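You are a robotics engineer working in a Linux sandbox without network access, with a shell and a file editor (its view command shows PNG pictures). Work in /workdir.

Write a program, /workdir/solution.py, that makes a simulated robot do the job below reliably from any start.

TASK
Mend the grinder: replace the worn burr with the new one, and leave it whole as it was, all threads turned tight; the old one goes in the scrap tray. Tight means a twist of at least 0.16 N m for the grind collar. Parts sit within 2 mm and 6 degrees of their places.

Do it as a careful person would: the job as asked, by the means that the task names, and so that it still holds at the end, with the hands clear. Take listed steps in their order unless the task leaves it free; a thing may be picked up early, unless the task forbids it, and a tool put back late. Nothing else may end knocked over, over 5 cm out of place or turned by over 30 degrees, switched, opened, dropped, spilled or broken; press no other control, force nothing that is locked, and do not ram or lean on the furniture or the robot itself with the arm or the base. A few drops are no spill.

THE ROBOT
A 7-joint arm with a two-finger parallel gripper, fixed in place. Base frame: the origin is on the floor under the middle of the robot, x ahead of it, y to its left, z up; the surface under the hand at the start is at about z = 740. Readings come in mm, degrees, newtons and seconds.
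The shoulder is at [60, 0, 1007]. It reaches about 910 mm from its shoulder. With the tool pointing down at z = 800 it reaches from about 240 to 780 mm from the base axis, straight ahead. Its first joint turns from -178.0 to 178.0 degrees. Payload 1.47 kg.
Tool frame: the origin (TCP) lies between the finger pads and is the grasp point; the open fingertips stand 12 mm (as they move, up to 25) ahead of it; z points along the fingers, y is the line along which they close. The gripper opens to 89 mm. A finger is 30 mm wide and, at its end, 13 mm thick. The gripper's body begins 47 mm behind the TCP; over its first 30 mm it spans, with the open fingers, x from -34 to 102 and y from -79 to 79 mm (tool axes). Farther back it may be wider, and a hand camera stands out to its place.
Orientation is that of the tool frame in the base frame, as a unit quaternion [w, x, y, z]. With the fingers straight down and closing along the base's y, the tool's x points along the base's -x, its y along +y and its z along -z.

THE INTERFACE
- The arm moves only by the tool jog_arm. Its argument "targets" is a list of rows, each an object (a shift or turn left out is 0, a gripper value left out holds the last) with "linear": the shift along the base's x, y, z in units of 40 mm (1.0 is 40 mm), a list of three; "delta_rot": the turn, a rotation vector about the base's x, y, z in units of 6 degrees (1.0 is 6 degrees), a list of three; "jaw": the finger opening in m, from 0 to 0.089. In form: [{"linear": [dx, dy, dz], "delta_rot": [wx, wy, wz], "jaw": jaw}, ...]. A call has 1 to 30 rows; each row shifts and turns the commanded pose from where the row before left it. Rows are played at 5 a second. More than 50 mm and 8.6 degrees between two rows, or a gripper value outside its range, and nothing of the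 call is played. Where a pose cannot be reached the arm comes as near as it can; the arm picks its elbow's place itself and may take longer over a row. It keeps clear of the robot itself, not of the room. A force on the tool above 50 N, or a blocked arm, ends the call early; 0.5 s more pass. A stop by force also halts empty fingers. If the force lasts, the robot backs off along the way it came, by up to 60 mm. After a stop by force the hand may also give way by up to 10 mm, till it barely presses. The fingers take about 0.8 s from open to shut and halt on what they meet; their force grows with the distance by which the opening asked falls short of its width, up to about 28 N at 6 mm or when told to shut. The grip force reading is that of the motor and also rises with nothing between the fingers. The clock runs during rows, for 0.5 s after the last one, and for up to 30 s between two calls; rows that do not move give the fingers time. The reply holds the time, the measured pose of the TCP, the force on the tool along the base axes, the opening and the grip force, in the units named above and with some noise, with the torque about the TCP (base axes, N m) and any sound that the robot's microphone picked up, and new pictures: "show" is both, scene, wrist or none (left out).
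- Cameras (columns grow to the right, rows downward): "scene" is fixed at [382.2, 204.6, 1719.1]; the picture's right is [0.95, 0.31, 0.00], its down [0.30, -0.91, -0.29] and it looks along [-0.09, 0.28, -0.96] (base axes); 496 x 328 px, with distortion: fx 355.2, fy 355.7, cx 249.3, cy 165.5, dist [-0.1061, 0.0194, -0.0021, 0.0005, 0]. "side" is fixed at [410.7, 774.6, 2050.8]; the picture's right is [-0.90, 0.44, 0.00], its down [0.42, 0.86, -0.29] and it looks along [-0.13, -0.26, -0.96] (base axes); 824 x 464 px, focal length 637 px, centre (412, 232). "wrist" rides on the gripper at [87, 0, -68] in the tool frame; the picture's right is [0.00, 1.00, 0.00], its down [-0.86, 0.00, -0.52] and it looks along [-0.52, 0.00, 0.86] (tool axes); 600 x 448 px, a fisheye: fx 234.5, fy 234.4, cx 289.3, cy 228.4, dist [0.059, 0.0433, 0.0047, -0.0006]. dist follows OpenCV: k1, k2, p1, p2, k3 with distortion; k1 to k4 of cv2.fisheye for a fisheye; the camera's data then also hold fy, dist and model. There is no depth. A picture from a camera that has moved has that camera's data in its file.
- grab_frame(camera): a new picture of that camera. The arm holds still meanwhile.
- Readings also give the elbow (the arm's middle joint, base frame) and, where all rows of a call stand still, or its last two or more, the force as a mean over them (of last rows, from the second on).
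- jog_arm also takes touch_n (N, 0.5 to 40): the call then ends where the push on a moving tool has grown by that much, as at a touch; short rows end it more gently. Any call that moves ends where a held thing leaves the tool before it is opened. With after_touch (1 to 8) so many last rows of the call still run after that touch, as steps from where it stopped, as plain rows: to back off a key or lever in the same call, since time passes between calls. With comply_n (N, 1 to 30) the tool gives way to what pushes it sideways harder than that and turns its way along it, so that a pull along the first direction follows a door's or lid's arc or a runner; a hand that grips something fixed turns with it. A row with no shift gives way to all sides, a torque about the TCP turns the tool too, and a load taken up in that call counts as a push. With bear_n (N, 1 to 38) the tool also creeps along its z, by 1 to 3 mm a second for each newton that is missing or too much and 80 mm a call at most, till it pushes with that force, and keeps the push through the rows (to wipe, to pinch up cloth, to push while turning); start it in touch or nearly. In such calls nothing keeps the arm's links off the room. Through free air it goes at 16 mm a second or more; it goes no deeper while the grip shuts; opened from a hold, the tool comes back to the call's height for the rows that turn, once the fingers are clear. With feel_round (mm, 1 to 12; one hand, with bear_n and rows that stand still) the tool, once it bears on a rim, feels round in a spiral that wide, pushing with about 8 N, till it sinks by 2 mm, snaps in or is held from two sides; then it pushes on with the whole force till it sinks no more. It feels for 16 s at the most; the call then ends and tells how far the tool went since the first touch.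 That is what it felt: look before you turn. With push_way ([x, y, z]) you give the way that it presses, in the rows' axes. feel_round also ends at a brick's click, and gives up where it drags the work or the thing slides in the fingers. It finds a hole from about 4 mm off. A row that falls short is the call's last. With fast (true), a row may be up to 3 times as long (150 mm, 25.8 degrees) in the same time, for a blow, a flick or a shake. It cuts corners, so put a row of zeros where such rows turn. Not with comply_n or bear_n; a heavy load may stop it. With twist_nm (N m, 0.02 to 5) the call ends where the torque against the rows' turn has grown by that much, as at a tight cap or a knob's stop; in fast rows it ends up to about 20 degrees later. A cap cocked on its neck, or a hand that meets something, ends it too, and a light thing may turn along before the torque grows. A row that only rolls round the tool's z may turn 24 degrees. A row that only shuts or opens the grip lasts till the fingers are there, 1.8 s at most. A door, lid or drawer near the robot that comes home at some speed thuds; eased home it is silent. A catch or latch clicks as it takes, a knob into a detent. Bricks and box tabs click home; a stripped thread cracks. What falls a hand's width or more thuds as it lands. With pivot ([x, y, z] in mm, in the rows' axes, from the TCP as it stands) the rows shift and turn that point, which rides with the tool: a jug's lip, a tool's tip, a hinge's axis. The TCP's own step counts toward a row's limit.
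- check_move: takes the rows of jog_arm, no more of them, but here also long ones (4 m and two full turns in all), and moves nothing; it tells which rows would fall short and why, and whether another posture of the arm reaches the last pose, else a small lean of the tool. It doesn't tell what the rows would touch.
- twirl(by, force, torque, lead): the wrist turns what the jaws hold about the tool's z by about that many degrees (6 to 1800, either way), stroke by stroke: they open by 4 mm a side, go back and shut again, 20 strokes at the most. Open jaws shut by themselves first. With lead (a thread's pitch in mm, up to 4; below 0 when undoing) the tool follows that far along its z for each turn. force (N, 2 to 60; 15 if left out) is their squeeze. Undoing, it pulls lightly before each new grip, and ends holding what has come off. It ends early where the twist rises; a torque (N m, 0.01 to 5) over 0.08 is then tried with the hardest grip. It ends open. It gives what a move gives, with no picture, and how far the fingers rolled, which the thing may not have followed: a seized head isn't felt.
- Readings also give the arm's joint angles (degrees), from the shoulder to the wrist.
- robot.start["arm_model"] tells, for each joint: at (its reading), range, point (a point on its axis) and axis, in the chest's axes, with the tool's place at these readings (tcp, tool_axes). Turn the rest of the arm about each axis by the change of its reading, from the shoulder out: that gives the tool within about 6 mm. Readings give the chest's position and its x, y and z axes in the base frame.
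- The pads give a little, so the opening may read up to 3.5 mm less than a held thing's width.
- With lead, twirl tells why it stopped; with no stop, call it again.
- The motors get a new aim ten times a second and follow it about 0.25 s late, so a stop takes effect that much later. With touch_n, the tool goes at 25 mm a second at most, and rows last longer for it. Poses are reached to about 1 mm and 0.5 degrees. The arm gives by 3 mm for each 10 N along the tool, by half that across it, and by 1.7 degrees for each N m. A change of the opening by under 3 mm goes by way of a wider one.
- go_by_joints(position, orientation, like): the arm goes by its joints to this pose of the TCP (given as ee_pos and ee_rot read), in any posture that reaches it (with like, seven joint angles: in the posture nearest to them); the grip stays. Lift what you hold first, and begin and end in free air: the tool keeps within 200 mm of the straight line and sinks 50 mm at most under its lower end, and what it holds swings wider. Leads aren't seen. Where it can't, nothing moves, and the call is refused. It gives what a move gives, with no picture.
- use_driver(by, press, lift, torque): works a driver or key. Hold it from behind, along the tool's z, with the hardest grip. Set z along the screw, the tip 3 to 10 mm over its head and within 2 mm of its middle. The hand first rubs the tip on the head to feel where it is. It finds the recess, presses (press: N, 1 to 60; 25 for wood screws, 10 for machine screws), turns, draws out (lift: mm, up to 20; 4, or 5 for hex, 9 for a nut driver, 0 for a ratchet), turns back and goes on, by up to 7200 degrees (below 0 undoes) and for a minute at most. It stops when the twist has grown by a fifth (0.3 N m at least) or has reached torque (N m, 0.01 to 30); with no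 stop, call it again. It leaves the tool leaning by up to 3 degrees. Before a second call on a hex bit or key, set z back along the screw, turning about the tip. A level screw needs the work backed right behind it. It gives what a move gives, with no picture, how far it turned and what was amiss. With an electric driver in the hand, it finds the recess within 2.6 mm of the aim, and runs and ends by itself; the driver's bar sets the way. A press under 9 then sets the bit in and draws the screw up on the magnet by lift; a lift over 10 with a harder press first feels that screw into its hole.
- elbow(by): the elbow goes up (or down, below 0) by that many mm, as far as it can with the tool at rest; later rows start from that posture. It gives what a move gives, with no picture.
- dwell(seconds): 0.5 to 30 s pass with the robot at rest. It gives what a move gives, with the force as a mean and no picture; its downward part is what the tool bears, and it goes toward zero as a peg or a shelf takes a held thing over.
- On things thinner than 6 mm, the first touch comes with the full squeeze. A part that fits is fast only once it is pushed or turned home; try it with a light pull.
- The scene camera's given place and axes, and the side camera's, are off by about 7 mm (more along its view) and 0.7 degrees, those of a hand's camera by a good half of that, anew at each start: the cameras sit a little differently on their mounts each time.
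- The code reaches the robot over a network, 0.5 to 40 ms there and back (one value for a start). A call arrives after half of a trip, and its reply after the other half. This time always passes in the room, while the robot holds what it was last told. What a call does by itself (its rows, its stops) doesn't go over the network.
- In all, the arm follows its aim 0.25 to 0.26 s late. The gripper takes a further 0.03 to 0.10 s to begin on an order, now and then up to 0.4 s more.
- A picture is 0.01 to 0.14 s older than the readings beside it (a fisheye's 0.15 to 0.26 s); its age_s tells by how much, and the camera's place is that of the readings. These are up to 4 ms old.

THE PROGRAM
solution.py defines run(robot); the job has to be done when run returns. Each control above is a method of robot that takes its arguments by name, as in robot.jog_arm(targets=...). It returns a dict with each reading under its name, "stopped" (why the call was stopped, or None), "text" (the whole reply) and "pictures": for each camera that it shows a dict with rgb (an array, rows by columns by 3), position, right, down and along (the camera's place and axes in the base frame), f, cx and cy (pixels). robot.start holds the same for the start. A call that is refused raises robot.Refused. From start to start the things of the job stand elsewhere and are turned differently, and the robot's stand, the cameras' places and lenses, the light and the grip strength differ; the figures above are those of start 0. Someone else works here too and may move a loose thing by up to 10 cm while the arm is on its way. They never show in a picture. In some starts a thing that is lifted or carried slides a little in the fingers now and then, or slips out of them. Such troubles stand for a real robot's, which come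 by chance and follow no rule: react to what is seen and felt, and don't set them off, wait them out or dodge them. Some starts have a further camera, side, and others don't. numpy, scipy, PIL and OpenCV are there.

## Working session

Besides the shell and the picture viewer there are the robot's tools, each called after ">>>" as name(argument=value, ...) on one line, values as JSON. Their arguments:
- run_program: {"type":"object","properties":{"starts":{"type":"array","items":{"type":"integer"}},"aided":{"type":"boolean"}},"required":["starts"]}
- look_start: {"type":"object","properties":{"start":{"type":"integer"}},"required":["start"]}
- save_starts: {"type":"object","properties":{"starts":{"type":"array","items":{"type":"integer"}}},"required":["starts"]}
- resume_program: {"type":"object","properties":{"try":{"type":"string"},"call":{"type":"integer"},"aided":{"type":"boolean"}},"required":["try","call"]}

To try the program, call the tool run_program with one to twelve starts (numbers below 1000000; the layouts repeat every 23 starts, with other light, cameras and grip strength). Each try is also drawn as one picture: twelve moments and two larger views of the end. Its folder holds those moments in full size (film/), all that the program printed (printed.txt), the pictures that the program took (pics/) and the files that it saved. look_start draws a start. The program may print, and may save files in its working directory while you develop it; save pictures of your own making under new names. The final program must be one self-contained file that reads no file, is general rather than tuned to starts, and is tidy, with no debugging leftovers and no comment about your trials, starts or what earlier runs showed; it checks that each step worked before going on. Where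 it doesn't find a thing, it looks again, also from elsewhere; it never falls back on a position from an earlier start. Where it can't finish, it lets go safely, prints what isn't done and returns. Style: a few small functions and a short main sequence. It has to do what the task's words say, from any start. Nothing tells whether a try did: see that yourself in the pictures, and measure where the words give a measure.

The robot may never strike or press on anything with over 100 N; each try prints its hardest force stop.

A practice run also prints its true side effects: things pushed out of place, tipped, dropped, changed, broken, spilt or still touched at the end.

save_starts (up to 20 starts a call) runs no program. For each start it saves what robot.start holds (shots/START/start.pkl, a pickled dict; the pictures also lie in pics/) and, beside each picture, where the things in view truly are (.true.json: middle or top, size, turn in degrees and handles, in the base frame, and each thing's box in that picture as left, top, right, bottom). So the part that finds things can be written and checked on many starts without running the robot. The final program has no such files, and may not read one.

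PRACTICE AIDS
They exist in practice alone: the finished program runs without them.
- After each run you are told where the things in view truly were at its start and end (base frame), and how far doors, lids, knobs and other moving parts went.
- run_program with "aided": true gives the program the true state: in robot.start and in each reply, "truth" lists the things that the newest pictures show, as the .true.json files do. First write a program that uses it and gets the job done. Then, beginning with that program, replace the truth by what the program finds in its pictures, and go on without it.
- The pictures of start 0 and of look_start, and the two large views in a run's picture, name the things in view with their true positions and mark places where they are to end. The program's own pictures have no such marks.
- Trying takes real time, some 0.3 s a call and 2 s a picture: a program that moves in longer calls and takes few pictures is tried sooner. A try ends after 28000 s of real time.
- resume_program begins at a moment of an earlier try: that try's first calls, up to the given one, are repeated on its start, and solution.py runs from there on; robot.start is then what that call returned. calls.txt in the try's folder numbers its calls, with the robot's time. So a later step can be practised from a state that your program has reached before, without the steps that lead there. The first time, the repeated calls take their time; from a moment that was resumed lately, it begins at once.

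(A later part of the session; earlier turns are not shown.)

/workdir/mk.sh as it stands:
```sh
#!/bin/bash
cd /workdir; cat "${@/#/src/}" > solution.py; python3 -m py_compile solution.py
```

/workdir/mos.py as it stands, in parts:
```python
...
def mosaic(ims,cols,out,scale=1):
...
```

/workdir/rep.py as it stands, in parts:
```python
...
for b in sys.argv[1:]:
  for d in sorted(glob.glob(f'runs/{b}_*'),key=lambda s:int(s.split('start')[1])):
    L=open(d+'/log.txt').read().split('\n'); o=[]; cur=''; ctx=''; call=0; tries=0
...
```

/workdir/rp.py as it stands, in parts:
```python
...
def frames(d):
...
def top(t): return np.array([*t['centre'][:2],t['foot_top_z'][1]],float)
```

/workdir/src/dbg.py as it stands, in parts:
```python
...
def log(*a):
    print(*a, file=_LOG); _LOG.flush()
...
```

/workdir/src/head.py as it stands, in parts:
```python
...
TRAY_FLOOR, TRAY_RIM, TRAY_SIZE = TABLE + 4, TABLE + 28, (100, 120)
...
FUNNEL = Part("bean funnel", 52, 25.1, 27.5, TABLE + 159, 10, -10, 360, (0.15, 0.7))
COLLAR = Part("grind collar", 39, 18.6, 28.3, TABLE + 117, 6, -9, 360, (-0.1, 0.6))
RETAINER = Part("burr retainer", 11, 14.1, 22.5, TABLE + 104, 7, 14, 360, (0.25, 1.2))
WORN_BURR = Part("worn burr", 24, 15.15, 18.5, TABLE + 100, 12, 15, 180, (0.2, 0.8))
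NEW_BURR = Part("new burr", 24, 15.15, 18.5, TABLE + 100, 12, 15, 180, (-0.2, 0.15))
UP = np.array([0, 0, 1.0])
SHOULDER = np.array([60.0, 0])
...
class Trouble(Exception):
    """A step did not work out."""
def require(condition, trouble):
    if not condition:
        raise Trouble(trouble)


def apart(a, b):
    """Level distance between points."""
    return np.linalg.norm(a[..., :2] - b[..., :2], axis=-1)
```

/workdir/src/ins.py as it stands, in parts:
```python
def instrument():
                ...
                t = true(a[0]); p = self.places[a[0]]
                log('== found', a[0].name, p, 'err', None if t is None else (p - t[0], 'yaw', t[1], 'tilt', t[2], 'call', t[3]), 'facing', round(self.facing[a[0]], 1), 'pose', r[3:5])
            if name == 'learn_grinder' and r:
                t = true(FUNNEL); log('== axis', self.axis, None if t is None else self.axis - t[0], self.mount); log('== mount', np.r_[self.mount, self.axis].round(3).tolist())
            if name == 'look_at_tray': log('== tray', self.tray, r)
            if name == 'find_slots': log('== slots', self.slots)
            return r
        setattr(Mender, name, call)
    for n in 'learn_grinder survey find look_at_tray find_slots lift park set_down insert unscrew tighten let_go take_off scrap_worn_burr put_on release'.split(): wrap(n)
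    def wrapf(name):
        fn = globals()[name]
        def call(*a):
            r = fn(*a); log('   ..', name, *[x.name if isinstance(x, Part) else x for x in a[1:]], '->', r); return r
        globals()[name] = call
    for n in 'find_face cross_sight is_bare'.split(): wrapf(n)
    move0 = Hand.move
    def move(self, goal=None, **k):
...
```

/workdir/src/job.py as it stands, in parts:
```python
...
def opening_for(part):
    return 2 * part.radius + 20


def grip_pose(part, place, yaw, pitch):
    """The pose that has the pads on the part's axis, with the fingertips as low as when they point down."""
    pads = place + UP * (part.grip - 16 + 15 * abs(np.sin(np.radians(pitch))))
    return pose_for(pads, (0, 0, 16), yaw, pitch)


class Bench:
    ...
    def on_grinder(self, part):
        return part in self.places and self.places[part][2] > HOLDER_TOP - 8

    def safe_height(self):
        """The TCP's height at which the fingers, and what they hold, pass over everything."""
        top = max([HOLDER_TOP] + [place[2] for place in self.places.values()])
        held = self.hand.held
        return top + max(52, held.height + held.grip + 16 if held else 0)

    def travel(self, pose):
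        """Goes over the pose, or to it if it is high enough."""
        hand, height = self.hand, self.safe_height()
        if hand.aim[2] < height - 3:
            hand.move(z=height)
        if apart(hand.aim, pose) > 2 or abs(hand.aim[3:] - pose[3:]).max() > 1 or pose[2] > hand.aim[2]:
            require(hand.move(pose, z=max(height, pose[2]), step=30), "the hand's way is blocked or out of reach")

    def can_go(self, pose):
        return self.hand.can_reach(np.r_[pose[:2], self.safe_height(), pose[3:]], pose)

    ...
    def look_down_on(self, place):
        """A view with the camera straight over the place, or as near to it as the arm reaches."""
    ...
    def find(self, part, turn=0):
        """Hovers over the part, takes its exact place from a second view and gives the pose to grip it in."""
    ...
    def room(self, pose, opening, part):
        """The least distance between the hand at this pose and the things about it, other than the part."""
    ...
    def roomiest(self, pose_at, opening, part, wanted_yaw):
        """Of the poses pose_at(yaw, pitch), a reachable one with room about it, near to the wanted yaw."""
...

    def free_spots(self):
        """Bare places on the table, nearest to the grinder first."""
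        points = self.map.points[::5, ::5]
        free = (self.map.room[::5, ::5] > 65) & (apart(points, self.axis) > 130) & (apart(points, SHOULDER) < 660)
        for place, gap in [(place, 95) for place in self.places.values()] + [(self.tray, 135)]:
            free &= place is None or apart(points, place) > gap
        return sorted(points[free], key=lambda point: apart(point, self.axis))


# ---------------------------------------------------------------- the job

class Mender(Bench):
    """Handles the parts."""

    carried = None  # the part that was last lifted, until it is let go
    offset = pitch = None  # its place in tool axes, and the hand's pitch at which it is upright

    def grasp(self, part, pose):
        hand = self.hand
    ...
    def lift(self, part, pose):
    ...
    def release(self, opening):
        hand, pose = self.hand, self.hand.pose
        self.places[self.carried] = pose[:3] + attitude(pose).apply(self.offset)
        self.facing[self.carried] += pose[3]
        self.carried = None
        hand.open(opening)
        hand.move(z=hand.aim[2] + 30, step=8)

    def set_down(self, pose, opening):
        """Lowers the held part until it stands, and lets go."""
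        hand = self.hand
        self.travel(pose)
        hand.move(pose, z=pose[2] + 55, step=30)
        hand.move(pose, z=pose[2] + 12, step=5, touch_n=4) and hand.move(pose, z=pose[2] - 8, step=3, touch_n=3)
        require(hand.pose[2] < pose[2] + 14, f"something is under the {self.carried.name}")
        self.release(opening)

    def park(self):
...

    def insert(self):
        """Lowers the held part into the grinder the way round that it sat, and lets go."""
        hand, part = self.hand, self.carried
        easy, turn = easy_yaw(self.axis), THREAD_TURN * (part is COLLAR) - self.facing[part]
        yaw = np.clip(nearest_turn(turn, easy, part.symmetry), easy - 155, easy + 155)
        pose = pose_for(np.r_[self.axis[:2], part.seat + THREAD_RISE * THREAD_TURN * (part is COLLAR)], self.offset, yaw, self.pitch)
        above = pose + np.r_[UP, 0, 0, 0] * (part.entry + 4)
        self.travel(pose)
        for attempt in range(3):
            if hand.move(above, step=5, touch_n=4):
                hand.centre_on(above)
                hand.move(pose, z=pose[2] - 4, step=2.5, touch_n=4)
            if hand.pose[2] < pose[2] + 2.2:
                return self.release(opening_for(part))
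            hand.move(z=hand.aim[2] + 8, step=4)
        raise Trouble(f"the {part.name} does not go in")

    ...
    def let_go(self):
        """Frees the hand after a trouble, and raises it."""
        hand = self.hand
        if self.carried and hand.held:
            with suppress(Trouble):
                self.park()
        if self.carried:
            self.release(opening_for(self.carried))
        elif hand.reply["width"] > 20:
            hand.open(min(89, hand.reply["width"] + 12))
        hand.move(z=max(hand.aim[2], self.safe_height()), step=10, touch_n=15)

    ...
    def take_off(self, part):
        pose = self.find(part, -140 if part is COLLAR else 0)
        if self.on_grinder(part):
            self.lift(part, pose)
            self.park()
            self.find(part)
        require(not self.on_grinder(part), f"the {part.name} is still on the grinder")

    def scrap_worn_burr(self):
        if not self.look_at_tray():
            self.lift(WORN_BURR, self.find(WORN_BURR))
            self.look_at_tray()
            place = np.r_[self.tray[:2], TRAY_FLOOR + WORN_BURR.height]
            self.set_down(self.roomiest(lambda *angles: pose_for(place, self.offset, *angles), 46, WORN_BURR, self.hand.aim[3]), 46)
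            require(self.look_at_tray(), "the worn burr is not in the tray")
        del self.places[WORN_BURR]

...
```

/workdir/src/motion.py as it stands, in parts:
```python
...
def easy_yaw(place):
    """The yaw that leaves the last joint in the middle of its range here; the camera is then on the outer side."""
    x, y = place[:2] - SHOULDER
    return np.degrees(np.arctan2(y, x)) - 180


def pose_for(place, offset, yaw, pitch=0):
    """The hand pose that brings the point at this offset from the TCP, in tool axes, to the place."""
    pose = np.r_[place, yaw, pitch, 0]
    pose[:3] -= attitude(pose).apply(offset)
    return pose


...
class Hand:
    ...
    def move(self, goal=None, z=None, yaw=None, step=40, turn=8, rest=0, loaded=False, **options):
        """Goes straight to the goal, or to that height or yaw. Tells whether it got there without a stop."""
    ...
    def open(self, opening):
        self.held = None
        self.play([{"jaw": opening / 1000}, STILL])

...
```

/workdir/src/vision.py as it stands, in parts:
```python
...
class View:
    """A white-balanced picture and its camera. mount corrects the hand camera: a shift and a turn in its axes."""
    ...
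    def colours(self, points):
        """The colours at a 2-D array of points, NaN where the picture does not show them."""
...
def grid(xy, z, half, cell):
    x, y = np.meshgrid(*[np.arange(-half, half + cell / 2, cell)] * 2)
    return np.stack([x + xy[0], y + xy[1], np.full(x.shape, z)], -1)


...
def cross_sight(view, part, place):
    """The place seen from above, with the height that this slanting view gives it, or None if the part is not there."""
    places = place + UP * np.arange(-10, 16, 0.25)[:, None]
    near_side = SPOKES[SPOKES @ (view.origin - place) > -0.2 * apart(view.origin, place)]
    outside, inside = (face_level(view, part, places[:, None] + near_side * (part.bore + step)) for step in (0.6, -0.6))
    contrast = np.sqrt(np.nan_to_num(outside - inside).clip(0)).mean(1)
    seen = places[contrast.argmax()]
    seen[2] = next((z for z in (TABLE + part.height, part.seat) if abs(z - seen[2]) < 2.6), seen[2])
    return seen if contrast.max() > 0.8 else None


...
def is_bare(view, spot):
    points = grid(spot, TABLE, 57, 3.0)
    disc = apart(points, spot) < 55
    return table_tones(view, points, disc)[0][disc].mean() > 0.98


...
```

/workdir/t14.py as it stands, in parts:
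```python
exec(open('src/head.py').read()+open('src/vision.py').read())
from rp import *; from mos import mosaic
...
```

>>> resume_program(try="017_start0", call=300, aided=true)

```text
start 0: the program ran to its end; ended at 480 s after 106 calls; force stops 0; side effects: grinder retainer on the floor; picture: runs/020_start0/film.png
truly, at the start (base frame, mm): new burr middle [371.0, 433.0, 752.0], turned -114.0 degrees; bean funnel middle [220.0, 530.0, 873.0], turned 0.0 degrees; grind collar middle [220.0, 530.0, 837.0], turned 0.0 degrees; worn burr middle [220.0, 530.0, 828.0], turned 0.0 degrees; scrap tray top [375.0, 561.0, 744.0], turned 26.0 degrees; grinder leaflet middle [257.0, 782.0, 873.0], turned 2.0 degrees
truly, at the end (base frame, mm): new burr middle [320.0, 389.0, 759.0], turned -13.0 degrees; burr retainer middle [684.0, 183.0, 5.0], turned 12.0 degrees; bean funnel middle [687.0, 608.0, 767.0], turned 67.0 degrees; grind collar middle [85.0, 535.0, 759.0], turned 30.0 degrees; worn burr middle [220.0, 531.0, 828.0], turned 0.0 degrees; scrap tray top [375.0, 561.0, 744.0], turned 26.0 degrees; pump barrel middle [742.0, 580.0, 825.0], turned 0.0 degrees; scrap tray middle [375.0, 561.0, 754.0], turned 26.0 degrees; pump spring middle [792.0, 580.0, 770.0], turned 0.0 degrees; drying stand middle [820.0, 580.0, 773.0], turned 0.0 degrees; pump plunger middle [842.0, 580.0, 779.0], turned 0.0 degrees; grinder leaflet middle [257.0, 782.0, 873.0], turned 2.0 degrees; hazelnut syrup bottle middle [1000.0, 500.0, 812.0], turned 0.0 degrees
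new burr 0 True 38.1 [ 0.5 -0.9 18.4] dz 4.8 -> [320.0, 389.0, 759.0] 90 -13.0
trouble the hand's way is blocked or out of reach
burr retainer 0 True 46.1 [ 7.6 -0.2 23.5] dz 36.8 -> [417.0, 378.0, 745.0] 0 10.0
burr retainer 1 True 45.1 [ 7.2 -1.1 22.5] dz 34.4 -> [684.0, 183.0, 5.0] 180 12.0
trouble the hand's way is blocked or out of reach
trouble the hand's way is blocked or out of reach
bean funnel 0 True 55.6 [ 3.5 -1.5  8.2] dz 36.4 -> [612.0, 514.0, 768.0] 90 -138.0
trouble the hand's way is blocked or out of reach
```

```bash
cd /workdir; grep -v -e check_move -e "in reach" runs/020_start0/log.txt | sed -n '8,48p' | cut -c1-210 | sed 's/jog_arm //'
```

```text
#5 n=2  t=346.9 p=[322.4, 363.8, 879.7] a=[-125.9, -0.1, 0.2] j7=18.3 F=[0.15, 0.08, 0.26] T=[0.0, -0.03, 0.03] w=65.3 
      | stops so far: 3, the hardest at 50 N
#6 grab_frame n=0 {'camera': 'wrist'}
      | taken
SHOT 6 new burr 0 {'name': 'new burr', 'centre': [371.0, 433.0, 752.0], 'size': [46.0, 37.0, 24.0], 'yaw': -114.0, 'tilt': 0, 'foot_top_z': [740.0, 764.0], 'call': 6}
#7 n=2  t=348.3 p=[322.4, 363.8, 879.7] a=[-125.9, -0.1, 0.2] j7=18.3 F=[-0.07, 0.05, 0.13] T=[0.02, 0.03, -0.01] w=62.9 
      | stops so far: 3, the hardest at 50 N
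#8 n=4  t=349.7 p=[374.6, 438.2, 879.5] a=[-125.9, -25.2, 0.1] j7=18.8 F=[-0.1, 1.7, -0.8] T=[-0.02, 0.01, 0.01] w=62.9 
      | stops so far: 3, the hardest at 50 N
#9 n=4  t=351.0 p=[374.9, 439.4, 811.7] a=[-125.9, -25.1, 0.2] j7=19.5 F=[0.1, 0.4, 0.0] T=[0.02, -0.01, 0.01] w=62.9 
      | stops so far: 3, the hardest at 50 N
#10 n=9 {'touch_n': 6} t=353.4 p=[376.1, 438.4, 768.7] a=[-125.9, -25.1, 0.2] j7=20.2 F=[0.5, -0.2, -0.5] T=[0.0, 0.04, 0.01] w=62.9 
      | stops so far: 3, the hardest at 50 N
#11 n=3  t=354.9 p=[376.0, 438.5, 768.9] a=[-125.9, -25.1, 0.2] j7=20.3 F=[-0.13, -0.78, 1.47] T=[-0.06, -0.06, -0.02] w=38.1 
      | stops so far: 3, the hardest at 50 N
#12 n=6  t=356.6 p=[374.6, 440.7, 794.3] a=[-125.8, -25.0, 0.1] j7=20.0 F=[-0.3, -0.5, -1.4] T=[0.01, 0.03, 0.01] w=38.1 
      | stops so far: 3, the hardest at 50 N
#13 n=3  t=357.7 p=[374.4, 438.0, 882.8] a=[-125.8, -25.0, 0.1] j7=18.9 F=[-0.3, 0.1, -1.6] T=[0.03, -0.02, -0.04] w=38.1 
      | stops so far: 3, the hardest at 50 N
#14 n=12  t=360.6 p=[327.2, 368.6, 882.6] a=[-105.3, 65.1, -0.4] j7=-22.5 F=[-0.4, 0.2, -1.8] T=[0.0, -0.01, -0.02] w=38.1 
      | stops so far: 3, the hardest at 50 N
#15 n=4  t=362.6 p=[327.2, 368.1, 807.2] a=[-105.8, 65.1, -0.4] j7=-37.8 F=[0.4, -0.5, -1.5] T=[-0.05, 0.03, 0.0] w=38.1 
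      | stops so far: 3, the hardest at 50 N
#16 n=17 {'touch_n': 3} t=366.2 p=[328.0, 370.2, 770.7] a=[-105.6, 65.1, -0.1] j7=-41.8 F=[0.0, -0.8, 0.6] T=[0.03, 0.02, -0.01] w=38.1 stopped in row 15: the force on the tool changed by as much 
      | stops so far: 3, the hardest at 50 N
#17 n=2  t=368.3 p=[327.1, 370.1, 769.6] a=[-105.7, 65.2, -0.3] j7=-42.0 F=[0.02, -0.02, 0.07] T=[0.02, 0.01, -0.03] w=63.0 
      | stops so far: 3, the hardest at 50 N
#18 n=7  t=370.2 p=[326.6, 369.2, 818.3] a=[-105.9, 65.1, -0.3] j7=-36.0 F=[0.3, 0.0, -0.5] T=[-0.01, 0.03, -0.01] w=63.0 
      | stops so far: 3, the hardest at 50 N
#19 n=2  t=371.1 p=[327.0, 368.6, 887.9] a=[-105.4, 65.0, -0.3] j7=-20.3 F=[-0.5, -0.4, 0.7] T=[0.07, 0.01, 0.03] w=63.0 
      | stops so far: 3, the hardest at 50 N
#20 grab_frame n=0 {'camera': 'scene'}
      | taken
#22 n=9  t=373.6 p=[270.0, 315.1, 877.8] a=[-123.8, 0.0, -0.3] j7=133.3 F=[-0.7, -0.7, 1.2] T=[0.01, -0.07, -0.02] w=63.0 
      | stops so far: 3, the hardest at 50 N
#23 n=2  t=374.5 p=[271.1, 315.0, 878.0] a=[-123.9, -0.1, -0.3] j7=133.3 F=[0.1, -0.35, 0.09] T=[0.03, 0.0, -0.03] w=63.0 
      | stops so far: 3, the hardest at 50 N
#24 grab_frame n=0 {'camera': 'wrist'}
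      | taken
SHOT 24 new burr 1 {'name': 'new burr', 'centre': [320.0, 389.0, 759.0], 'size': [46.0, 37.0, 24.0], 'yaw': -13.0, 'tilt': 90, 'foot_top_z': [729.0, 788.0], 'call': 24}
#25 n=2  t=375.4 p=[271.1, 315.0, 878.0] a=[-123.8, -0.1, -0.3] j7=133.3 F=[0.39, -0.15, 0.05] T=[-0.01, -0.02, 0.0] w=63.0 
```

View /workdir/runs/020_start0/film.png

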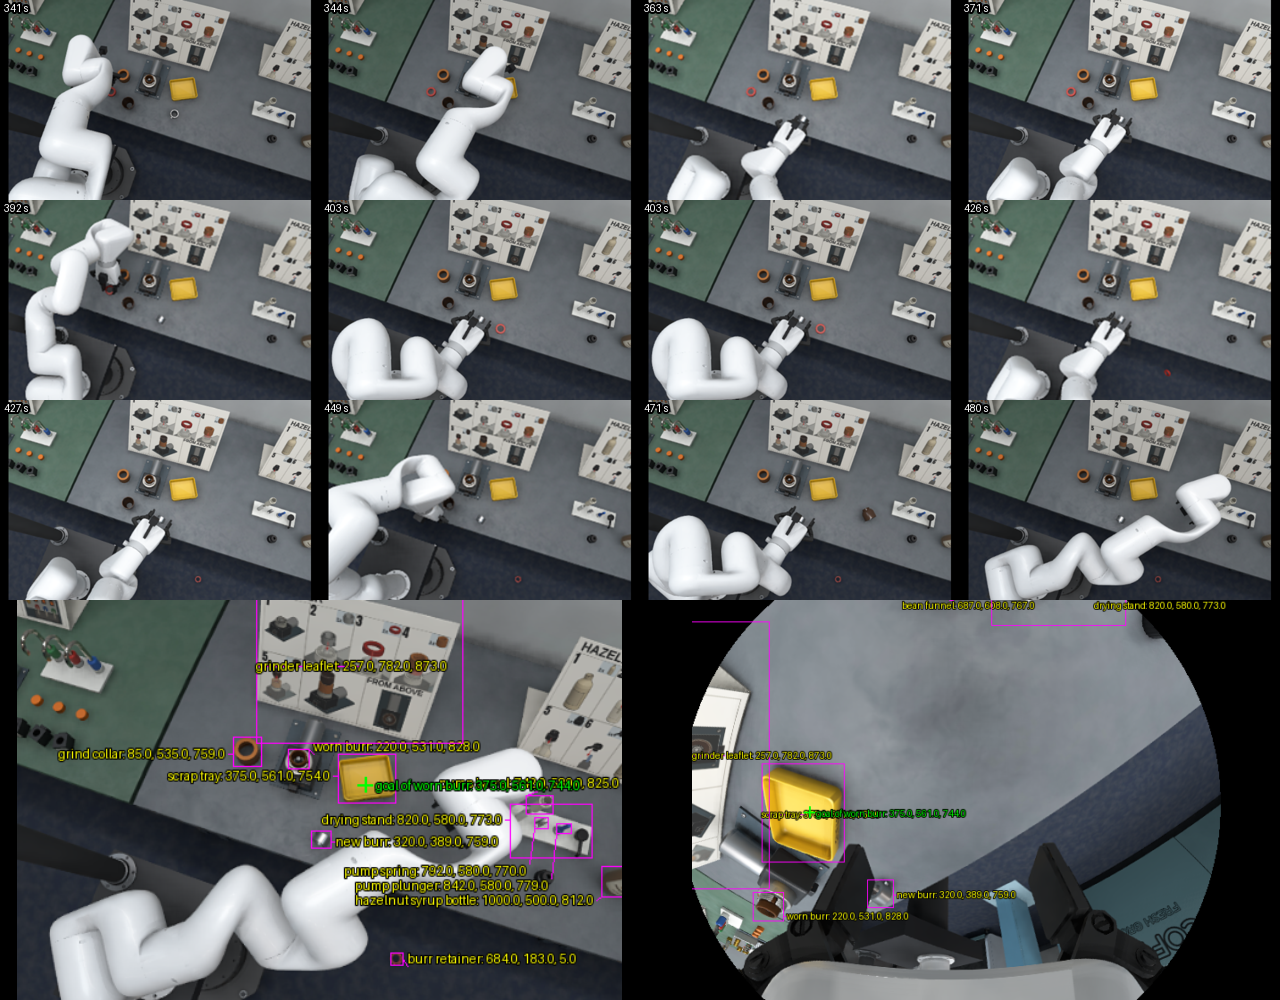

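```bash
cd /workdir; cat > t15.py <<'E'
src=open('src/head.py').read()+open('src/vision.py').read()
exec(src.replace('''    seen[2] = next(''','''    global INFO; INFO=(seen[2],contrast.max())
    seen[2] = next('''))
from rp import *; from mos import mosaic; import sys,collections
np.set_printoptions(suppress=True,linewidth=200,precision=2)
P={p.name:p for p in (FUNNEL,COLLAR,RETAINER,WORN_BURR,NEW_BURR)}
st=collections.defaultdict(list); ims=[]
for d in sorted(sum((glob.glob(f'runs/{b}_*') for b in sys.argv[1:]),[])):
    F,m,ax=frames(d)
    for l in open(d+'/log.txt'):
        if 'grab_frame' in l: n=int(l.split()[0][1:])
        g=re.match(r'   \.\. cross_sight (\w+ \w+) \[(.*?)\] -> (.*)',l)
        if g:
            c=F[n]; v=View(c,m); p=np.array(g[2].split(),float); cross_sight(v,P[g[1]],p); t=c['truth'].get(g[1])
            if t is None or apart(top(t),p)>5 or abs(top(t)[2]-p[2])>15: print('false',d,n,g[1],p,INFO); continue
            st[g[1],'G' if p[2]>820 else 'T'].append([INFO[0]-top(t)[2],INFO[1],*(p-top(t))[:2]])
            if INFO[1]<1.0 or abs(INFO[0]-top(t)[2])>2: print(d,n,g[1],INFO,top(t),c['pose'][3:]); ims.append(np.nan_to_num(v.colours(grid(p,p[2],50,.5))).clip(0,255).astype(np.uint8)[...,::-1])
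for k in sorted(st):
    a=np.array(st[k]); print(k[0][:10].ljust(10),k[1],len(a),a.mean(0),a.min(0),a.max(0))
if ims: mosaic(ims[:12],6,'v/a.png')
E
python3 t15.py 018
```

```text
false runs/018_start12 206 grind collar [170.9 480.8 869. ] (np.float64(859.0), np.float64(0.4626529117361546))
false runs/018_start12 231 grind collar [170.8 480.8 857. ] (np.float64(851.0), np.float64(0.9435827068298641))
false runs/018_start4 150 grind collar [ 34.9 589.5 779. ] (np.float64(785.25), np.float64(0.11336664598233678))
bean funne G 10 [-0.1   1.45  0.01 -0.01] [-0.5  1.2 -0.4 -0.2] [0.5  1.61 0.5  0.6 ]
bean funne T 10 [-0.1   1.61 -0.05 -0.01] [-0.75  1.35 -0.4  -0.7 ] [0.25 1.83 0.3  0.4 ]
burr retai G 9 [ 0.25  1.62  0.16 -0.09] [-0.75  1.49 -0.2  -0.5 ] [1.   1.74 0.6  0.3 ]
burr retai T 9 [-0.39  1.65  0.21 -0.12] [-1.25  1.52 -0.6  -0.6 ] [0.25 1.75 0.7  0.2 ]
grind coll G 14 [-0.07  1.63  0.21 -0.06] [-1.    1.17  0.   -0.3 ] [0.75 1.89 0.6  0.2 ]
grind coll T 9 [0.36 2.13 0.39 0.03] [-0.5   1.66  0.   -0.4 ] [1.   2.49 0.8  0.3 ]
new burr   G 4 [0.38 1.62 0.15 0.05] [ 0.    1.44 -0.6  -0.3 ] [0.75 2.01 0.6  0.5 ]
new burr   T 11 [ 0.23  1.86  0.23 -0.15] [-0.25  1.45 -0.4  -0.4 ] [1.   2.24 0.7  0.2 ]
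worn burr  G 5 [ 0.15  1.53  0.1  -0.02] [-0.25  1.4  -0.2  -0.3 ] [0.5  1.67 0.6  0.3 ]
```

View /workdir/v/a.png

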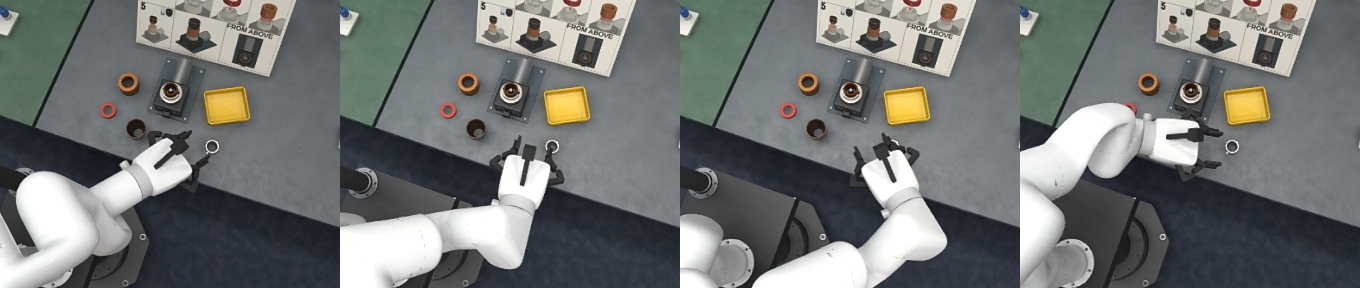

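```bash
cd /workdir; python3 - <<'E'
import json
last=None
for l in open('runs/018_start4/truth.jsonl'):
    j=json.loads(l)
    for t in j['truth']:
        if t['name']=='grind collar' and t['centre']!=last: last=t['centre']; print(j['call'],last,t['yaw'],t['tilt'])
E
awk '/^#14[0-9] /' runs/018_start4/log.txt | grep -v check | cut -c1-120; grep -c survey runs/018_start4/log.txt; grep "== found grind" runs/018_start4/log.txt | cut -c1-170
```

```text
0 [170.0, 530.0, 837.0] 0.0 0
132 [39.0, 503.0, 885.0] -84.0 0
143 [35.0, 590.0, 759.0] -25.0 0
150 [67.0, 666.0, 759.0] -20.0 0
368 [170.0, 530.0, 842.0] -1.0 0
414 [170.0, 530.0, 838.0] 7.0 0
#140 jog_arm n=3  t=182.5 p=[31.7, 589.5, 897.5] a=[-27.3, -0.0, -0.1] j7=-43.1 F=[0.1, 0.7, -0.6] T=[-0.04, 0.04, 0.0] 
#141 jog_arm n=8  t=184.7 p=[39.2, 503.9, 895.0] a=[-87.7, 0.2, 0.2] j7=8.9 F=[-0.6, 0.4, -0.2] T=[0.06, 0.04, 0.0] w=76
#142 jog_arm n=2  t=185.6 p=[38.9, 504.2, 894.9] a=[-87.6, 0.1, 0.2] j7=8.8 F=[0.16, -0.09, -0.05] T=[0.0, 0.0, 0.01] w=
#143 grab_frame n=0 {'camera': 'wrist'}
#145 jog_arm n=2  t=186.7 p=[38.9, 504.1, 894.9] a=[-87.6, 0.1, 0.2] j7=8.8 F=[-0.12, -0.24, -0.06] T=[-0.01, -0.03, -0.
#146 jog_arm n=4  t=188.1 p=[35.7, 589.6, 895.3] a=[-112.4, -0.1, 0.1] j7=36.6 F=[-0.4, -0.4, 0.2] T=[0.02, 0.02, -0.01]
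#147 jog_arm n=3  t=189.2 p=[33.7, 589.0, 844.7] a=[-112.4, 0.1, 0.1] j7=38.5 F=[-0.1, -0.1, -0.5] T=[0.02, 0.01, -0.02]
#148 jog_arm n=1 {'touch_n': 6} t=190.9 p=[35.8, 590.6, 812.7] a=[-112.4, 0.1, 0.1] j7=39.3 F=[-0.2, -0.3, -0.2] T=[0.02
#149 jog_arm n=2  t=191.8 p=[35.9, 590.6, 813.1] a=[-112.4, 0.1, 0.1] j7=39.3 F=[0.01, 0.18, 0.03] T=[0.01, -0.01, 0.0] 
2
== found grind collar [170.3 530.  857. ] err (array([ 0.3, -0. ,  0. ]), 'yaw', 0.0, 'tilt', 0, 'call', 93) facing 0.0 pose [-241.8    0. ]
== found grind collar [ 67.4 666.2 779. ] err (array([0.4, 0.2, 0. ]), 'yaw', -20.0, 'tilt', 0, 'call', 171) facing 1054.4 pose [-157.3    0. ]
== found grind collar [ 67.5 666.2 779. ] err (array([0.5, 0.2, 0. ]), 'yaw', -20.0, 'tilt', 0, 'call', 351) facing 1054.4 pose [-157.3    0. ]
== found grind collar [170.2 530.  861.8] err (array([ 0.2, -0. , -0.2]), 'yaw', -1.0, 'tilt', 0, 'call', 374) facing 1075.0 pose [38.3  0. ]
== found grind collar [170.3 529.9 857. ] err (array([ 0.3, -0.1,  0. ]), 'yaw', 7.0, 'tilt', 0, 'call', 420) facing 4.2 pose [-101.8    0. ]
```

```bash
cd /workdir; python3 - <<'E'
j=open('/workdir/src/job.py').read()
j=j.replace('''        return top + max(52, held.height + held.grip + 16 if held else 0)''','''        return top + (held.height + held.grip + 14 if held else 52)''')
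j=j.replace('''            hand.move(z=height)
        if apart''','''            hand.move(z=height, step=30)
        if apart''')
a=j.index('    def free_spots'); b=j.index('# ---------------------------------------------------------------- the job')
j=j[:a]+'''    def free_spots(self):
        """Places that were bare, the best first: near the grinder, but not near the table's front edge."""
        points = self.map.points[::12, ::12]
        free = (self.map.room[::12, ::12] > 65) & (apart(points, self.axis) > 125) & (apart(points, SHOULDER) < 670)
        for place, gap in [(place, 95) for place in self.places.values()] + [(self.tray, 135)]:
            free &= place is None or apart(points, place) > gap
        return sorted(points[free], key=lambda spot: apart(spot, self.axis) + max(0, apart(self.axis, SHOULDER) - apart(spot, SHOULDER)))

    def parking_place(self, part):
        for spot in self.free_spots()[:25]:
            place = spot + UP * part.height
            pose = grip_pose(part, place, easy_yaw(self.axis), 0)
            if self.room(pose, opening_for(part), part) > 25 and self.can_go(pose) and is_bare(self.look_down_on(spot), spot):
                return place
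        raise Trouble(f"there is no free place for the {part.name}")


'''+j[b:]
a=j.index('    def set_down'); b=j.index('    def insert')
j=j[:a]+'''    def put_down(self, place, opening):
        """Lowers the held part at the place until it stands, and lets go."""
        hand, part = self.hand, self.carried
        pose = self.roomiest(lambda yaw, pitch: pose_for(place, self.offset, yaw, self.pitch + pitch), opening, part, hand.aim[3])
        self.travel(pose)
        hand.move(pose, z=pose[2] + 35, step=30)
        hand.move(pose, z=pose[2] + 12, step=5, touch_n=4) and hand.move(pose, z=pose[2] - 8, step=3, touch_n=3)
        require(hand.pose[2] < pose[2] + 16, f"something is under the {part.name}")
        self.release(opening)

'''+j[b:]
j=j.replace('''                self.park()
        if self.carried:''','''                self.put_down(self.parking_place(self.carried), opening_for(self.carried))
        if self.carried:''')
j=j.replace('''        pose = self.find(part, -140 if part is COLLAR else 0)
        if self.on_grinder(part):
            self.lift(part, pose)
            self.park()
            self.find(part)
        require(not self.on_grinder(part), f"the {part.name} is still on the grinder")''','''        place = self.parking_place(part)
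        pose = self.find(part, -140 if part is COLLAR else 0)
        if self.on_grinder(part):
            self.lift(part, pose)
            self.put_down(place, opening_for(part))
            self.find(part)
        require(not self.on_grinder(part), f"the {part.name} is still on the grinder")''')
j=j.replace('''            place = np.r_[self.tray[:2], TRAY_FLOOR + WORN_BURR.height]
            self.set_down(self.roomiest(lambda *angles: pose_for(place, self.offset, *angles), 46, WORN_BURR, self.hand.aim[3]), 46)
''','''            self.put_down(np.r_[self.tray[:2], TRAY_FLOOR + WORN_BURR.height], 46)
''')
open('/workdir/src/job.py','w').write(j)
v=open('/workdir/src/vision.py').read()
v=v.replace("contrast.max() > 0.8","contrast.max() > 0.97")
open('/workdir/src/vision.py','w').write(v)
i=open('/workdir/src/ins.py').read()
i=i.replace("lift park set_down","lift parking_place put_down")
open('/workdir/src/ins.py','w').write(i)
E
./mk.sh head.py vision.py motion.py job.py ins.py dbg.py
```

```text
(no output)
```

>>> run_program(starts=[1,12,22,16,29,32,33,36,37,42,44,48], aided=true)

```text
start 1: the program ran to its end; ended at 564 s after 490 calls; force stops 0; side effects: none; picture: runs/021_start1/film.png
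truly, at the start (base frame, mm): new burr middle [303.0, 312.0, 752.0], turned 171.0 degrees; bean funnel middle [120.0, 480.0, 873.0], turned 0.0 degrees; grind collar middle [120.0, 480.0, 837.0], turned 0.0 degrees; worn burr middle [120.0, 480.0, 828.0], turned 0.0 degrees; scrap tray top [295.0, 556.0, 744.0], turned -104.0 degrees; scrap tray middle [295.0, 556.0, 754.0], turned -104.0 degrees
truly, at the end (base frame, mm): new burr middle [120.0, 480.0, 828.0], turned 178.0 degrees; burr retainer middle [120.0, 481.0, 838.0], turned 0.0 degrees; bean funnel middle [121.0, 481.0, 873.0], turned 0.0 degrees; grind collar middle [120.0, 480.0, 838.0], turned 5.0 degrees; worn burr middle [296.0, 557.0, 756.0], turned -16.0 degrees; scrap tray top [295.0, 556.0, 744.0], turned -104.0 degrees; scrap tray middle [295.0, 556.0, 754.0], turned -104.0 degrees; grinder leaflet middle [88.0, 824.0, 873.0], turned 4.0 degrees
The grinder is mended.

start 12: the program ran to its end; ended at 638 s after 601 calls; force stops 0; side effects: burr worn was dropped, not set down; picture: runs/021_start12/film.png
truly, at the start (base frame, mm): new burr middle [303.0, 376.0, 752.0], turned 118.0 degrees; bean funnel middle [170.0, 480.0, 873.0], turned 0.0 degrees; grind collar middle [170.0, 480.0, 837.0], turned 0.0 degrees; worn burr middle [170.0, 480.0, 828.0], turned 0.0 degrees; scrap tray top [368.0, 534.0, 744.0], turned -5.0 degrees
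truly, at the end (base frame, mm): new burr middle [303.0, 376.0, 752.0], turned 118.0 degrees; burr retainer middle [-100.0, 606.0, 745.0], turned 0.0 degrees; bean funnel middle [8.0, 497.0, 766.0], turned 6.0 degrees; grind collar middle [440.0, 390.0, 759.0], turned 11.0 degrees; worn burr middle [269.0, 530.0, 759.0], turned 81.0 degrees; scrap tray top [368.0, 534.0, 744.0], turned -5.0 degrees; scrap tray middle [368.0, 534.0, 754.0], turned -5.0 degrees; grinder leaflet middle [164.0, 805.0, 873.0], turned -1.0 degrees
Stopped, as the worn burr is not to be found. Not done: scrap the worn burr, find the slots for the burr, put on the new burr, put on the burr retainer, put on the grind collar, put on the bean funnel.

start 22: the program ran to its end; ended at 520 s after 426 calls; force stops 0; side effects: none; picture: runs/021_start22/film.png
truly, at the start (base frame, mm): new burr middle [427.0, 416.0, 752.0], turned -80.0 degrees; bean funnel middle [220.0, 530.0, 873.0], turned 0.0 degrees; grind collar middle [220.0, 530.0, 837.0], turned 0.0 degrees; worn burr middle [220.0, 530.0, 828.0], turned 0.0 degrees; scrap tray top [403.0, 541.0, 744.0], turned 26.0 degrees; scrap tray middle [403.0, 541.0, 754.0], turned 26.0 degrees
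truly, at the end (base frame, mm): new burr middle [220.0, 531.0, 828.0], turned 0.0 degrees; bean funnel middle [220.0, 531.0, 873.0], turned 0.0 degrees; grind collar middle [220.0, 530.0, 838.0], turned -3.0 degrees; worn burr middle [403.0, 541.0, 756.0], turned -12.0 degrees; scrap tray top [403.0, 541.0, 744.0], turned 26.0 degrees; scrap tray middle [403.0, 541.0, 754.0], turned 26.0 degrees; grinder leaflet middle [360.0, 803.0, 873.0], turned -8.0 degrees
The grinder is mended.

start 16: the program ran to its end; ended at 176 s after 107 calls; force stops 0; side effects: none; picture: runs/021_start16/film.png
truly, at the start (base frame, mm): new burr middle [250.0, 311.0, 752.0], turned 53.0 degrees; bean funnel middle [170.0, 430.0, 873.0], turned 0.0 degrees; grind collar middle [170.0, 430.0, 837.0], turned 0.0 degrees; worn burr middle [170.0, 430.0, 828.0], turned 0.0 degrees; scrap tray top [337.0, 510.0, 744.0], turned -18.0 degrees; grinder leaflet middle [79.0, 736.0, 873.0], turned 3.0 degrees
truly, at the end (base frame, mm): new burr middle [250.0, 311.0, 752.0], turned 53.0 degrees; bean funnel middle [170.0, 430.0, 873.0], turned 0.0 degrees; grind collar middle [170.0, 430.0, 837.0], turned 0.0 degrees; worn burr middle [170.0, 430.0, 828.0], turned 0.0 degrees; scrap tray top [337.0, 510.0, 744.0], turned -18.0 degrees
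Stopped, as the hand's way is blocked or out of reach. Not done: find the grinder, find the new burr, take off the bean funnel, take off the grind collar, take off the burr retainer, scrap the worn burr, find the slots for the burr, put on the new burr, put on the burr retainer, put on the grind collar, put on the bean funnel.

start 29: the program ran to its end; ended at 454 s after 419 calls; force stops 0; side effects: none; picture: runs/021_start29/film.png
truly, at the start (base frame, mm): new burr middle [329.0, 382.0, 752.0], turned -171.0 degrees; bean funnel middle [270.0, 480.0, 873.0], turned 0.0 degrees; grind collar middle [270.0, 480.0, 837.0], turned 0.0 degrees; worn burr middle [270.0, 480.0, 828.0], turned 0.0 degrees; scrap tray top [488.0, 579.0, 744.0], turned 17.0 degrees
truly, at the end (base frame, mm): new burr middle [329.0, 382.0, 752.0], turned -171.0 degrees; burr retainer middle [270.0, 480.0, 838.0], turned 0.0 degrees; bean funnel middle [462.0, 475.0, 767.0], turned -16.0 degrees; grind collar middle [270.0, 480.0, 837.0], turned 0.0 degrees; worn burr middle [270.0, 480.0, 828.0], turned 0.0 degrees; scrap tray top [488.0, 579.0, 744.0], turned 17.0 degrees; grinder leaflet middle [146.0, 723.0, 873.0], turned 6.0 degrees; scrap tray middle [488.0, 579.0, 754.0], turned 17.0 degrees
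Stopped, as the bean funnel is not to be found. Not done: take off the bean funnel, take off the grind collar, take off the burr retainer, scrap the worn burr, find the slots for the burr, put on the new burr, put on the burr retainer, put on the grind collar, put on the bean funnel.

start 32: the program ran to its end; ended at 507 s after 450 calls; force stops 0; side effects: none; picture: runs/021_start32/film.png
truly, at the start (base frame, mm): new burr middle [401.0, 510.0, 752.0], turned -11.0 degrees; bean funnel middle [170.0, 530.0, 873.0], turned 0.0 degrees; grind collar middle [170.0, 530.0, 837.0], turned 0.0 degrees; worn burr middle [170.0, 530.0, 828.0], turned 0.0 degrees; scrap tray top [295.0, 689.0, 744.0], turned 18.0 degrees; valve coil middle [-422.0, 418.0, 758.0], turned 20.0 degrees
truly, at the end (base frame, mm): new burr middle [170.0, 530.0, 828.0], turned 0.0 degrees; burr retainer middle [170.0, 530.0, 838.0], turned 0.0 degrees; bean funnel middle [170.0, 530.0, 873.0], turned 0.0 degrees; grind collar middle [170.0, 530.0, 838.0], turned 2.0 degrees; worn burr middle [296.0, 689.0, 756.0], turned -4.0 degrees; scrap tray top [295.0, 689.0, 744.0], turned 18.0 degrees; scrap tray middle [295.0, 689.0, 754.0], turned 18.0 degrees; grinder leaflet middle [211.0, 900.0, 873.0], turned 3.0 degrees
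The grinder is mended.

start 33: the program ran to its end; ended at 526 s after 433 calls; force stops 0; side effects: none; picture: runs/021_start33/film.png
truly, at the start (base frame, mm): new burr middle [74.0, 591.0, 752.0], turned 105.0 degrees; bean funnel middle [170.0, 530.0, 873.0], turned 0.0 degrees; grind collar middle [170.0, 530.0, 837.0], turned 0.0 degrees; worn burr middle [170.0, 530.0, 828.0], turned 0.0 degrees; scrap tray top [324.0, 593.0, 744.0], turned -109.0 degrees
truly, at the end (base frame, mm): new burr middle [171.0, 531.0, 828.0], turned 0.0 degrees; burr retainer middle [170.0, 531.0, 838.0], turned 0.0 degrees; bean funnel middle [170.0, 531.0, 873.0], turned 0.0 degrees; grind collar middle [170.0, 530.0, 838.0], turned 7.0 degrees; worn burr middle [324.0, 593.0, 756.0], turned -12.0 degrees; scrap tray top [324.0, 593.0, 744.0], turned -109.0 degrees; scrap tray middle [324.0, 593.0, 754.0], turned -109.0 degrees; grinder leaflet middle [102.0, 803.0, 873.0], turned 5.0 degrees
The grinder is mended.

start 36: the program ran to its end; ended at 231 s after 187 calls; force stops 0; side effects: none; picture: runs/021_start36/film.png
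truly, at the start (base frame, mm): new burr middle [275.0, 521.0, 752.0], turned -167.0 degrees; bean funnel middle [220.0, 630.0, 873.0], turned 0.0 degrees; grind collar middle [220.0, 630.0, 837.0], turned 0.0 degrees; worn burr middle [220.0, 630.0, 828.0], turned 0.0 degrees; scrap tray top [403.0, 618.0, 744.0], turned 120.0 degrees
truly, at the end (base frame, mm): new burr middle [338.0, 476.0, 752.0], turned -164.0 degrees; burr retainer middle [220.0, 630.0, 838.0], turned 0.0 degrees; bean funnel middle [58.0, 648.0, 766.0], turned 0.0 degrees; grind collar middle [-49.0, 577.0, 759.0], turned 41.0 degrees; worn burr middle [220.0, 630.0, 828.0], turned 0.0 degrees; scrap tray top [403.0, 618.0, 744.0], turned 120.0 degrees; valve coil middle [-372.0, 518.0, 758.0], turned 20.0 degrees; valve coil middle [-442.0, 519.0, 758.0], turned -14.0 degrees
Stopped, as there is no free place for the burr retainer. Not done: take off the burr retainer, scrap the worn burr, find the slots for the burr, put on the new burr, put on the burr retainer, put on the grind collar, put on the bean funnel.

start 37: the program ran to its end; ended at 686 s after 638 calls; force stops 0; side effects: none; picture: runs/021_start37/film.png
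truly, at the start (base frame, mm): new burr middle [3.0, 528.0, 752.0], turned -110.0 degrees; bean funnel middle [120.0, 530.0, 873.0], turned 0.0 degrees; grind collar middle [120.0, 530.0, 837.0], turned 0.0 degrees; worn burr middle [120.0, 530.0, 828.0], turned 0.0 degrees; scrap tray top [359.0, 568.0, 744.0], turned 15.0 degrees
truly, at the end (base frame, mm): new burr middle [120.0, 530.0, 828.0], turned 177.0 degrees; burr retainer middle [120.0, 530.0, 838.0], turned -9.0 degrees; bean funnel middle [120.0, 530.0, 873.0], turned 8.0 degrees; grind collar middle [120.0, 530.0, 838.0], turned 1.0 degrees; worn burr middle [359.0, 568.0, 756.0], turned -22.0 degrees; scrap tray top [359.0, 568.0, 744.0], turned 15.0 degrees; scrap tray middle [359.0, 568.0, 754.0], turned 15.0 degrees; grinder leaflet middle [106.0, 868.0, 873.0], turned -3.0 degrees
The grinder is mended.

start 42: the program ran to its end; ended at 733 s after 626 calls; force stops 0; side effects: none; picture: runs/021_start42/film.png
truly, at the start (base frame, mm): new burr middle [363.0, 418.0, 752.0], turned 13.0 degrees; bean funnel middle [220.0, 480.0, 873.0], turned 0.0 degrees; grind collar middle [220.0, 480.0, 837.0], turned 0.0 degrees; worn burr middle [220.0, 480.0, 828.0], turned 0.0 degrees; scrap tray top [390.0, 646.0, 744.0], turned -10.0 degrees
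truly, at the end (base frame, mm): new burr middle [221.0, 480.0, 828.0], turned 1.0 degrees; bean funnel middle [221.0, 480.0, 873.0], turned 3.0 degrees; grind collar middle [220.0, 480.0, 838.0], turned 43.0 degrees; worn burr middle [390.0, 647.0, 756.0], turned -6.0 degrees; scrap tray top [390.0, 646.0, 744.0], turned -10.0 degrees; scrap tray middle [390.0, 646.0, 754.0], turned -10.0 degrees; grinder leaflet middle [247.0, 838.0, 873.0], turned -1.0 degrees
The grinder is mended.

start 44: the program ran to its end; ended at 570 s after 488 calls; force stops 0; side effects: none; picture: runs/021_start44/film.png
truly, at the start (base frame, mm): new burr middle [186.0, 433.0, 752.0], turned -128.0 degrees; bean funnel middle [170.0, 530.0, 873.0], turned 0.0 degrees; grind collar middle [170.0, 530.0, 837.0], turned 0.0 degrees; worn burr middle [170.0, 530.0, 828.0], turned 0.0 degrees; scrap tray top [437.0, 601.0, 744.0], turned -138.0 degrees
truly, at the end (base frame, mm): new burr middle [170.0, 531.0, 828.0], turned 179.0 degrees; burr retainer middle [170.0, 530.0, 838.0], turned 0.0 degrees; bean funnel middle [171.0, 530.0, 873.0], turned 0.0 degrees; grind collar middle [170.0, 530.0, 838.0], turned -1.0 degrees; worn burr middle [437.0, 601.0, 756.0], turned -20.0 degrees; scrap tray top [437.0, 601.0, 744.0], turned -138.0 degrees; scrap tray middle [437.0, 601.0, 754.0], turned -138.0 degrees; grinder leaflet middle [245.0, 883.0, 873.0], turned 7.0 degrees
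The grinder is mended.

start 48: the program ran to its end; ended at 684 s after 622 calls; force stops 0; side effects: none; picture: runs/021_start48/film.png
truly, at the start (base frame, mm): new burr middle [183.0, 313.0, 752.0], turned 35.0 degrees; bean funnel middle [220.0, 430.0, 873.0], turned 0.0 degrees; grind collar middle [220.0, 430.0, 837.0], turned 0.0 degrees; worn burr middle [220.0, 430.0, 828.0], turned 0.0 degrees; scrap tray top [424.0, 437.0, 744.0], turned -23.0 degrees
truly, at the end (base frame, mm): new burr middle [221.0, 430.0, 828.0], turned -179.0 degrees; burr retainer middle [220.0, 431.0, 838.0], turned 1.0 degrees; bean funnel middle [220.0, 431.0, 873.0], turned 1.0 degrees; grind collar middle [220.0, 430.0, 838.0], turned 0.0 degrees; worn burr middle [425.0, 437.0, 756.0], turned -19.0 degrees; scrap tray top [424.0, 437.0, 744.0], turned -23.0 degrees; scrap tray middle [424.0, 437.0, 754.0], turned -23.0 degrees; grinder leaflet middle [191.0, 750.0, 873.0], turned -19.0 degrees
The grinder is mended.
```

```bash
cd /workdir; sed -i 's/\[:200\]/[:60]/' rep.py; python3 rep.py 021 | cut -c1-260 | awk 'BEGIN{n=0} /^0/{n=0} {n++; if(n<=4) print}'; cat > slips.py <<'E'
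"""each slip: where the hand was, and where the part went"""
import sys,glob,re,json,numpy as np
for b in sys.argv[1:]:
  for d in sorted(glob.glob(f'runs/{b}_*'),key=lambda s:int(s.split('start')[1])):
    T=[json.loads(l) for l in open(d+'/truth.jsonl')] if glob.glob(d+'/truth.jsonl') else []; jogs=[]; t0=0
    for l in open(d+'/log.txt'):
        if l.startswith('#') and 'jog_arm' in l: jogs.append(l)
        if l.startswith('== axis'): ax=re.search(r'\[(.*?)\]',l)[1].split()[:2]
        g=re.search(r'TROUBLE in (\w+).*the (\w+ \w+) slipped',l)
        if g:
            n=int(jogs[-1].split()[0][1:]); P=[re.search(r'p=(\[.*?\])',j)[1] for j in jogs[-2:]]
            t=next(((j['call'],t['centre'],t['tilt']) for j in T if j['call']>n for t in j['truth'] if t['name']==g[2]),None)
            print(d[5:],n,g[1],g[2],'axis',*ax,'from',P[0],'to',P[1],'lands',t)
E
python3 slips.py 021
```

```text
021_start1 calls 490 ax[0.2 0.  0. ] twist 0.27 blocked funnel 6.6@467 | OK
021_start12 calls 601 ax[0.1 0.  0. ] 
     !!242 look_at_tray  : worn burr slipped out of fingers survey@253 survey@310 
     !!319 find worn burr : worn burr is not to be found survey@329 survey@386 
     !!395 find worn burr : worn burr is not to be found survey@405 survey@458 
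021_start16 calls 107 reach@36 
     !!36 learn_grinder  : hand's way is blocked or out of reach reach@51 reach@66 reach@75 reach@90 reach@105 | Stopped, as the hand's way is blocked or out of reach. Not d
021_start22 calls 426 ax[0.1 0.  0. ] twist 0.27 | OK
021_start29 calls 419 ax[ 0.1 -0.1  0. ] 
     !!71 put_down  : bean funnel slipped out of fingers survey@83 survey@132 
     !!141 find bean funnel : bean funnel is not to be found survey@152 survey@201 
     !!210 find bean funnel : bean funnel is not to be found survey@221 survey@270 
021_start32 calls 450 ax[0.2 0.  0. ] twist 0.29 | OK
021_start33 calls 433 ax[0.  0.2 0. ] twist 0.29 | OK
021_start36 calls 187 ax[0.3 0.  0. ] nocross@39 
     !!175 parking_place burr retainer : there is no free place for burr retainer 
     !!177 parking_place burr retainer : there is no free place for burr retainer 
     !!179 parking_place burr retainer : there is no free place for burr retainer 
021_start37 calls 638 ax[ 0.2 -0.2  0. ] twist 0.27 blocked funnel 4.7@463 blocked funnel 4.6@467 blocked funnel 4.6@472 
     !!473 insert  : bean funnel does not go in thud@508 
     !!508 insert  : bean funnel slipped out of fingers survey@515 blocked funnel 7.6@563 blocked funnel 7.8@570 blocked funnel 7.6@578 
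     !!579 insert  : bean funnel does not go in | OK
021_start42 calls 626 ax[-0.  0.  0.] 
     !!144 lift grind collar : grind collar slipped out of fingers twist 0.27 blocked funnel 14.8@559 blocked funnel 14.6@565 
     !!566 insert  : bean funnel does not go in | OK
021_start44 calls 488 ax[0.2 0.1 0. ] nocross@83 survey@83 twist 0.29 | OK
021_start48 calls 622 ax[0.1 0.  0. ] err burr[ 1.1 -0.9  3. ]@39 nocross@59 survey@59 err burr[ 0.7 -0.9  3. ]@342 blocked burr 3.1@356 blocked burr 3.1@361 blocked burr 4.6@368 
     !!369 insert  : new burr does not go in err burr[ 1.4 -0.5  0. ]@399 blocked burr 8.7@416 twist 0.27 | OK
021_start12 242 look_at_tray worn burr axis 170.1 480. from [170.5, 480.0, 880.9] to [325.7, 456.5, 879.3] lands (249, [269.0, 530.0, 759.0], 90)
021_start29 71 put_down bean funnel axis 270.1 479.9 from [431.3, 426.5, 913.4] to [434.1, 425.3, 818.3] lands (79, [462.0, 475.0, 767.0], 63)
021_start37 508 insert bean funnel axis 120.2 529.8 from [-42.1, 618.9, 914.1] to [85.2, 552.4, 913.9] lands (515, [-12.0, 602.0, 766.0], 0)
021_start42 144 lift grind collar axis 220. 480. from [220.5, 480.2, 860.2] to [219.5, 479.9, 885.9] lands (152, [220.0, 480.0, 842.0], 0)
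```

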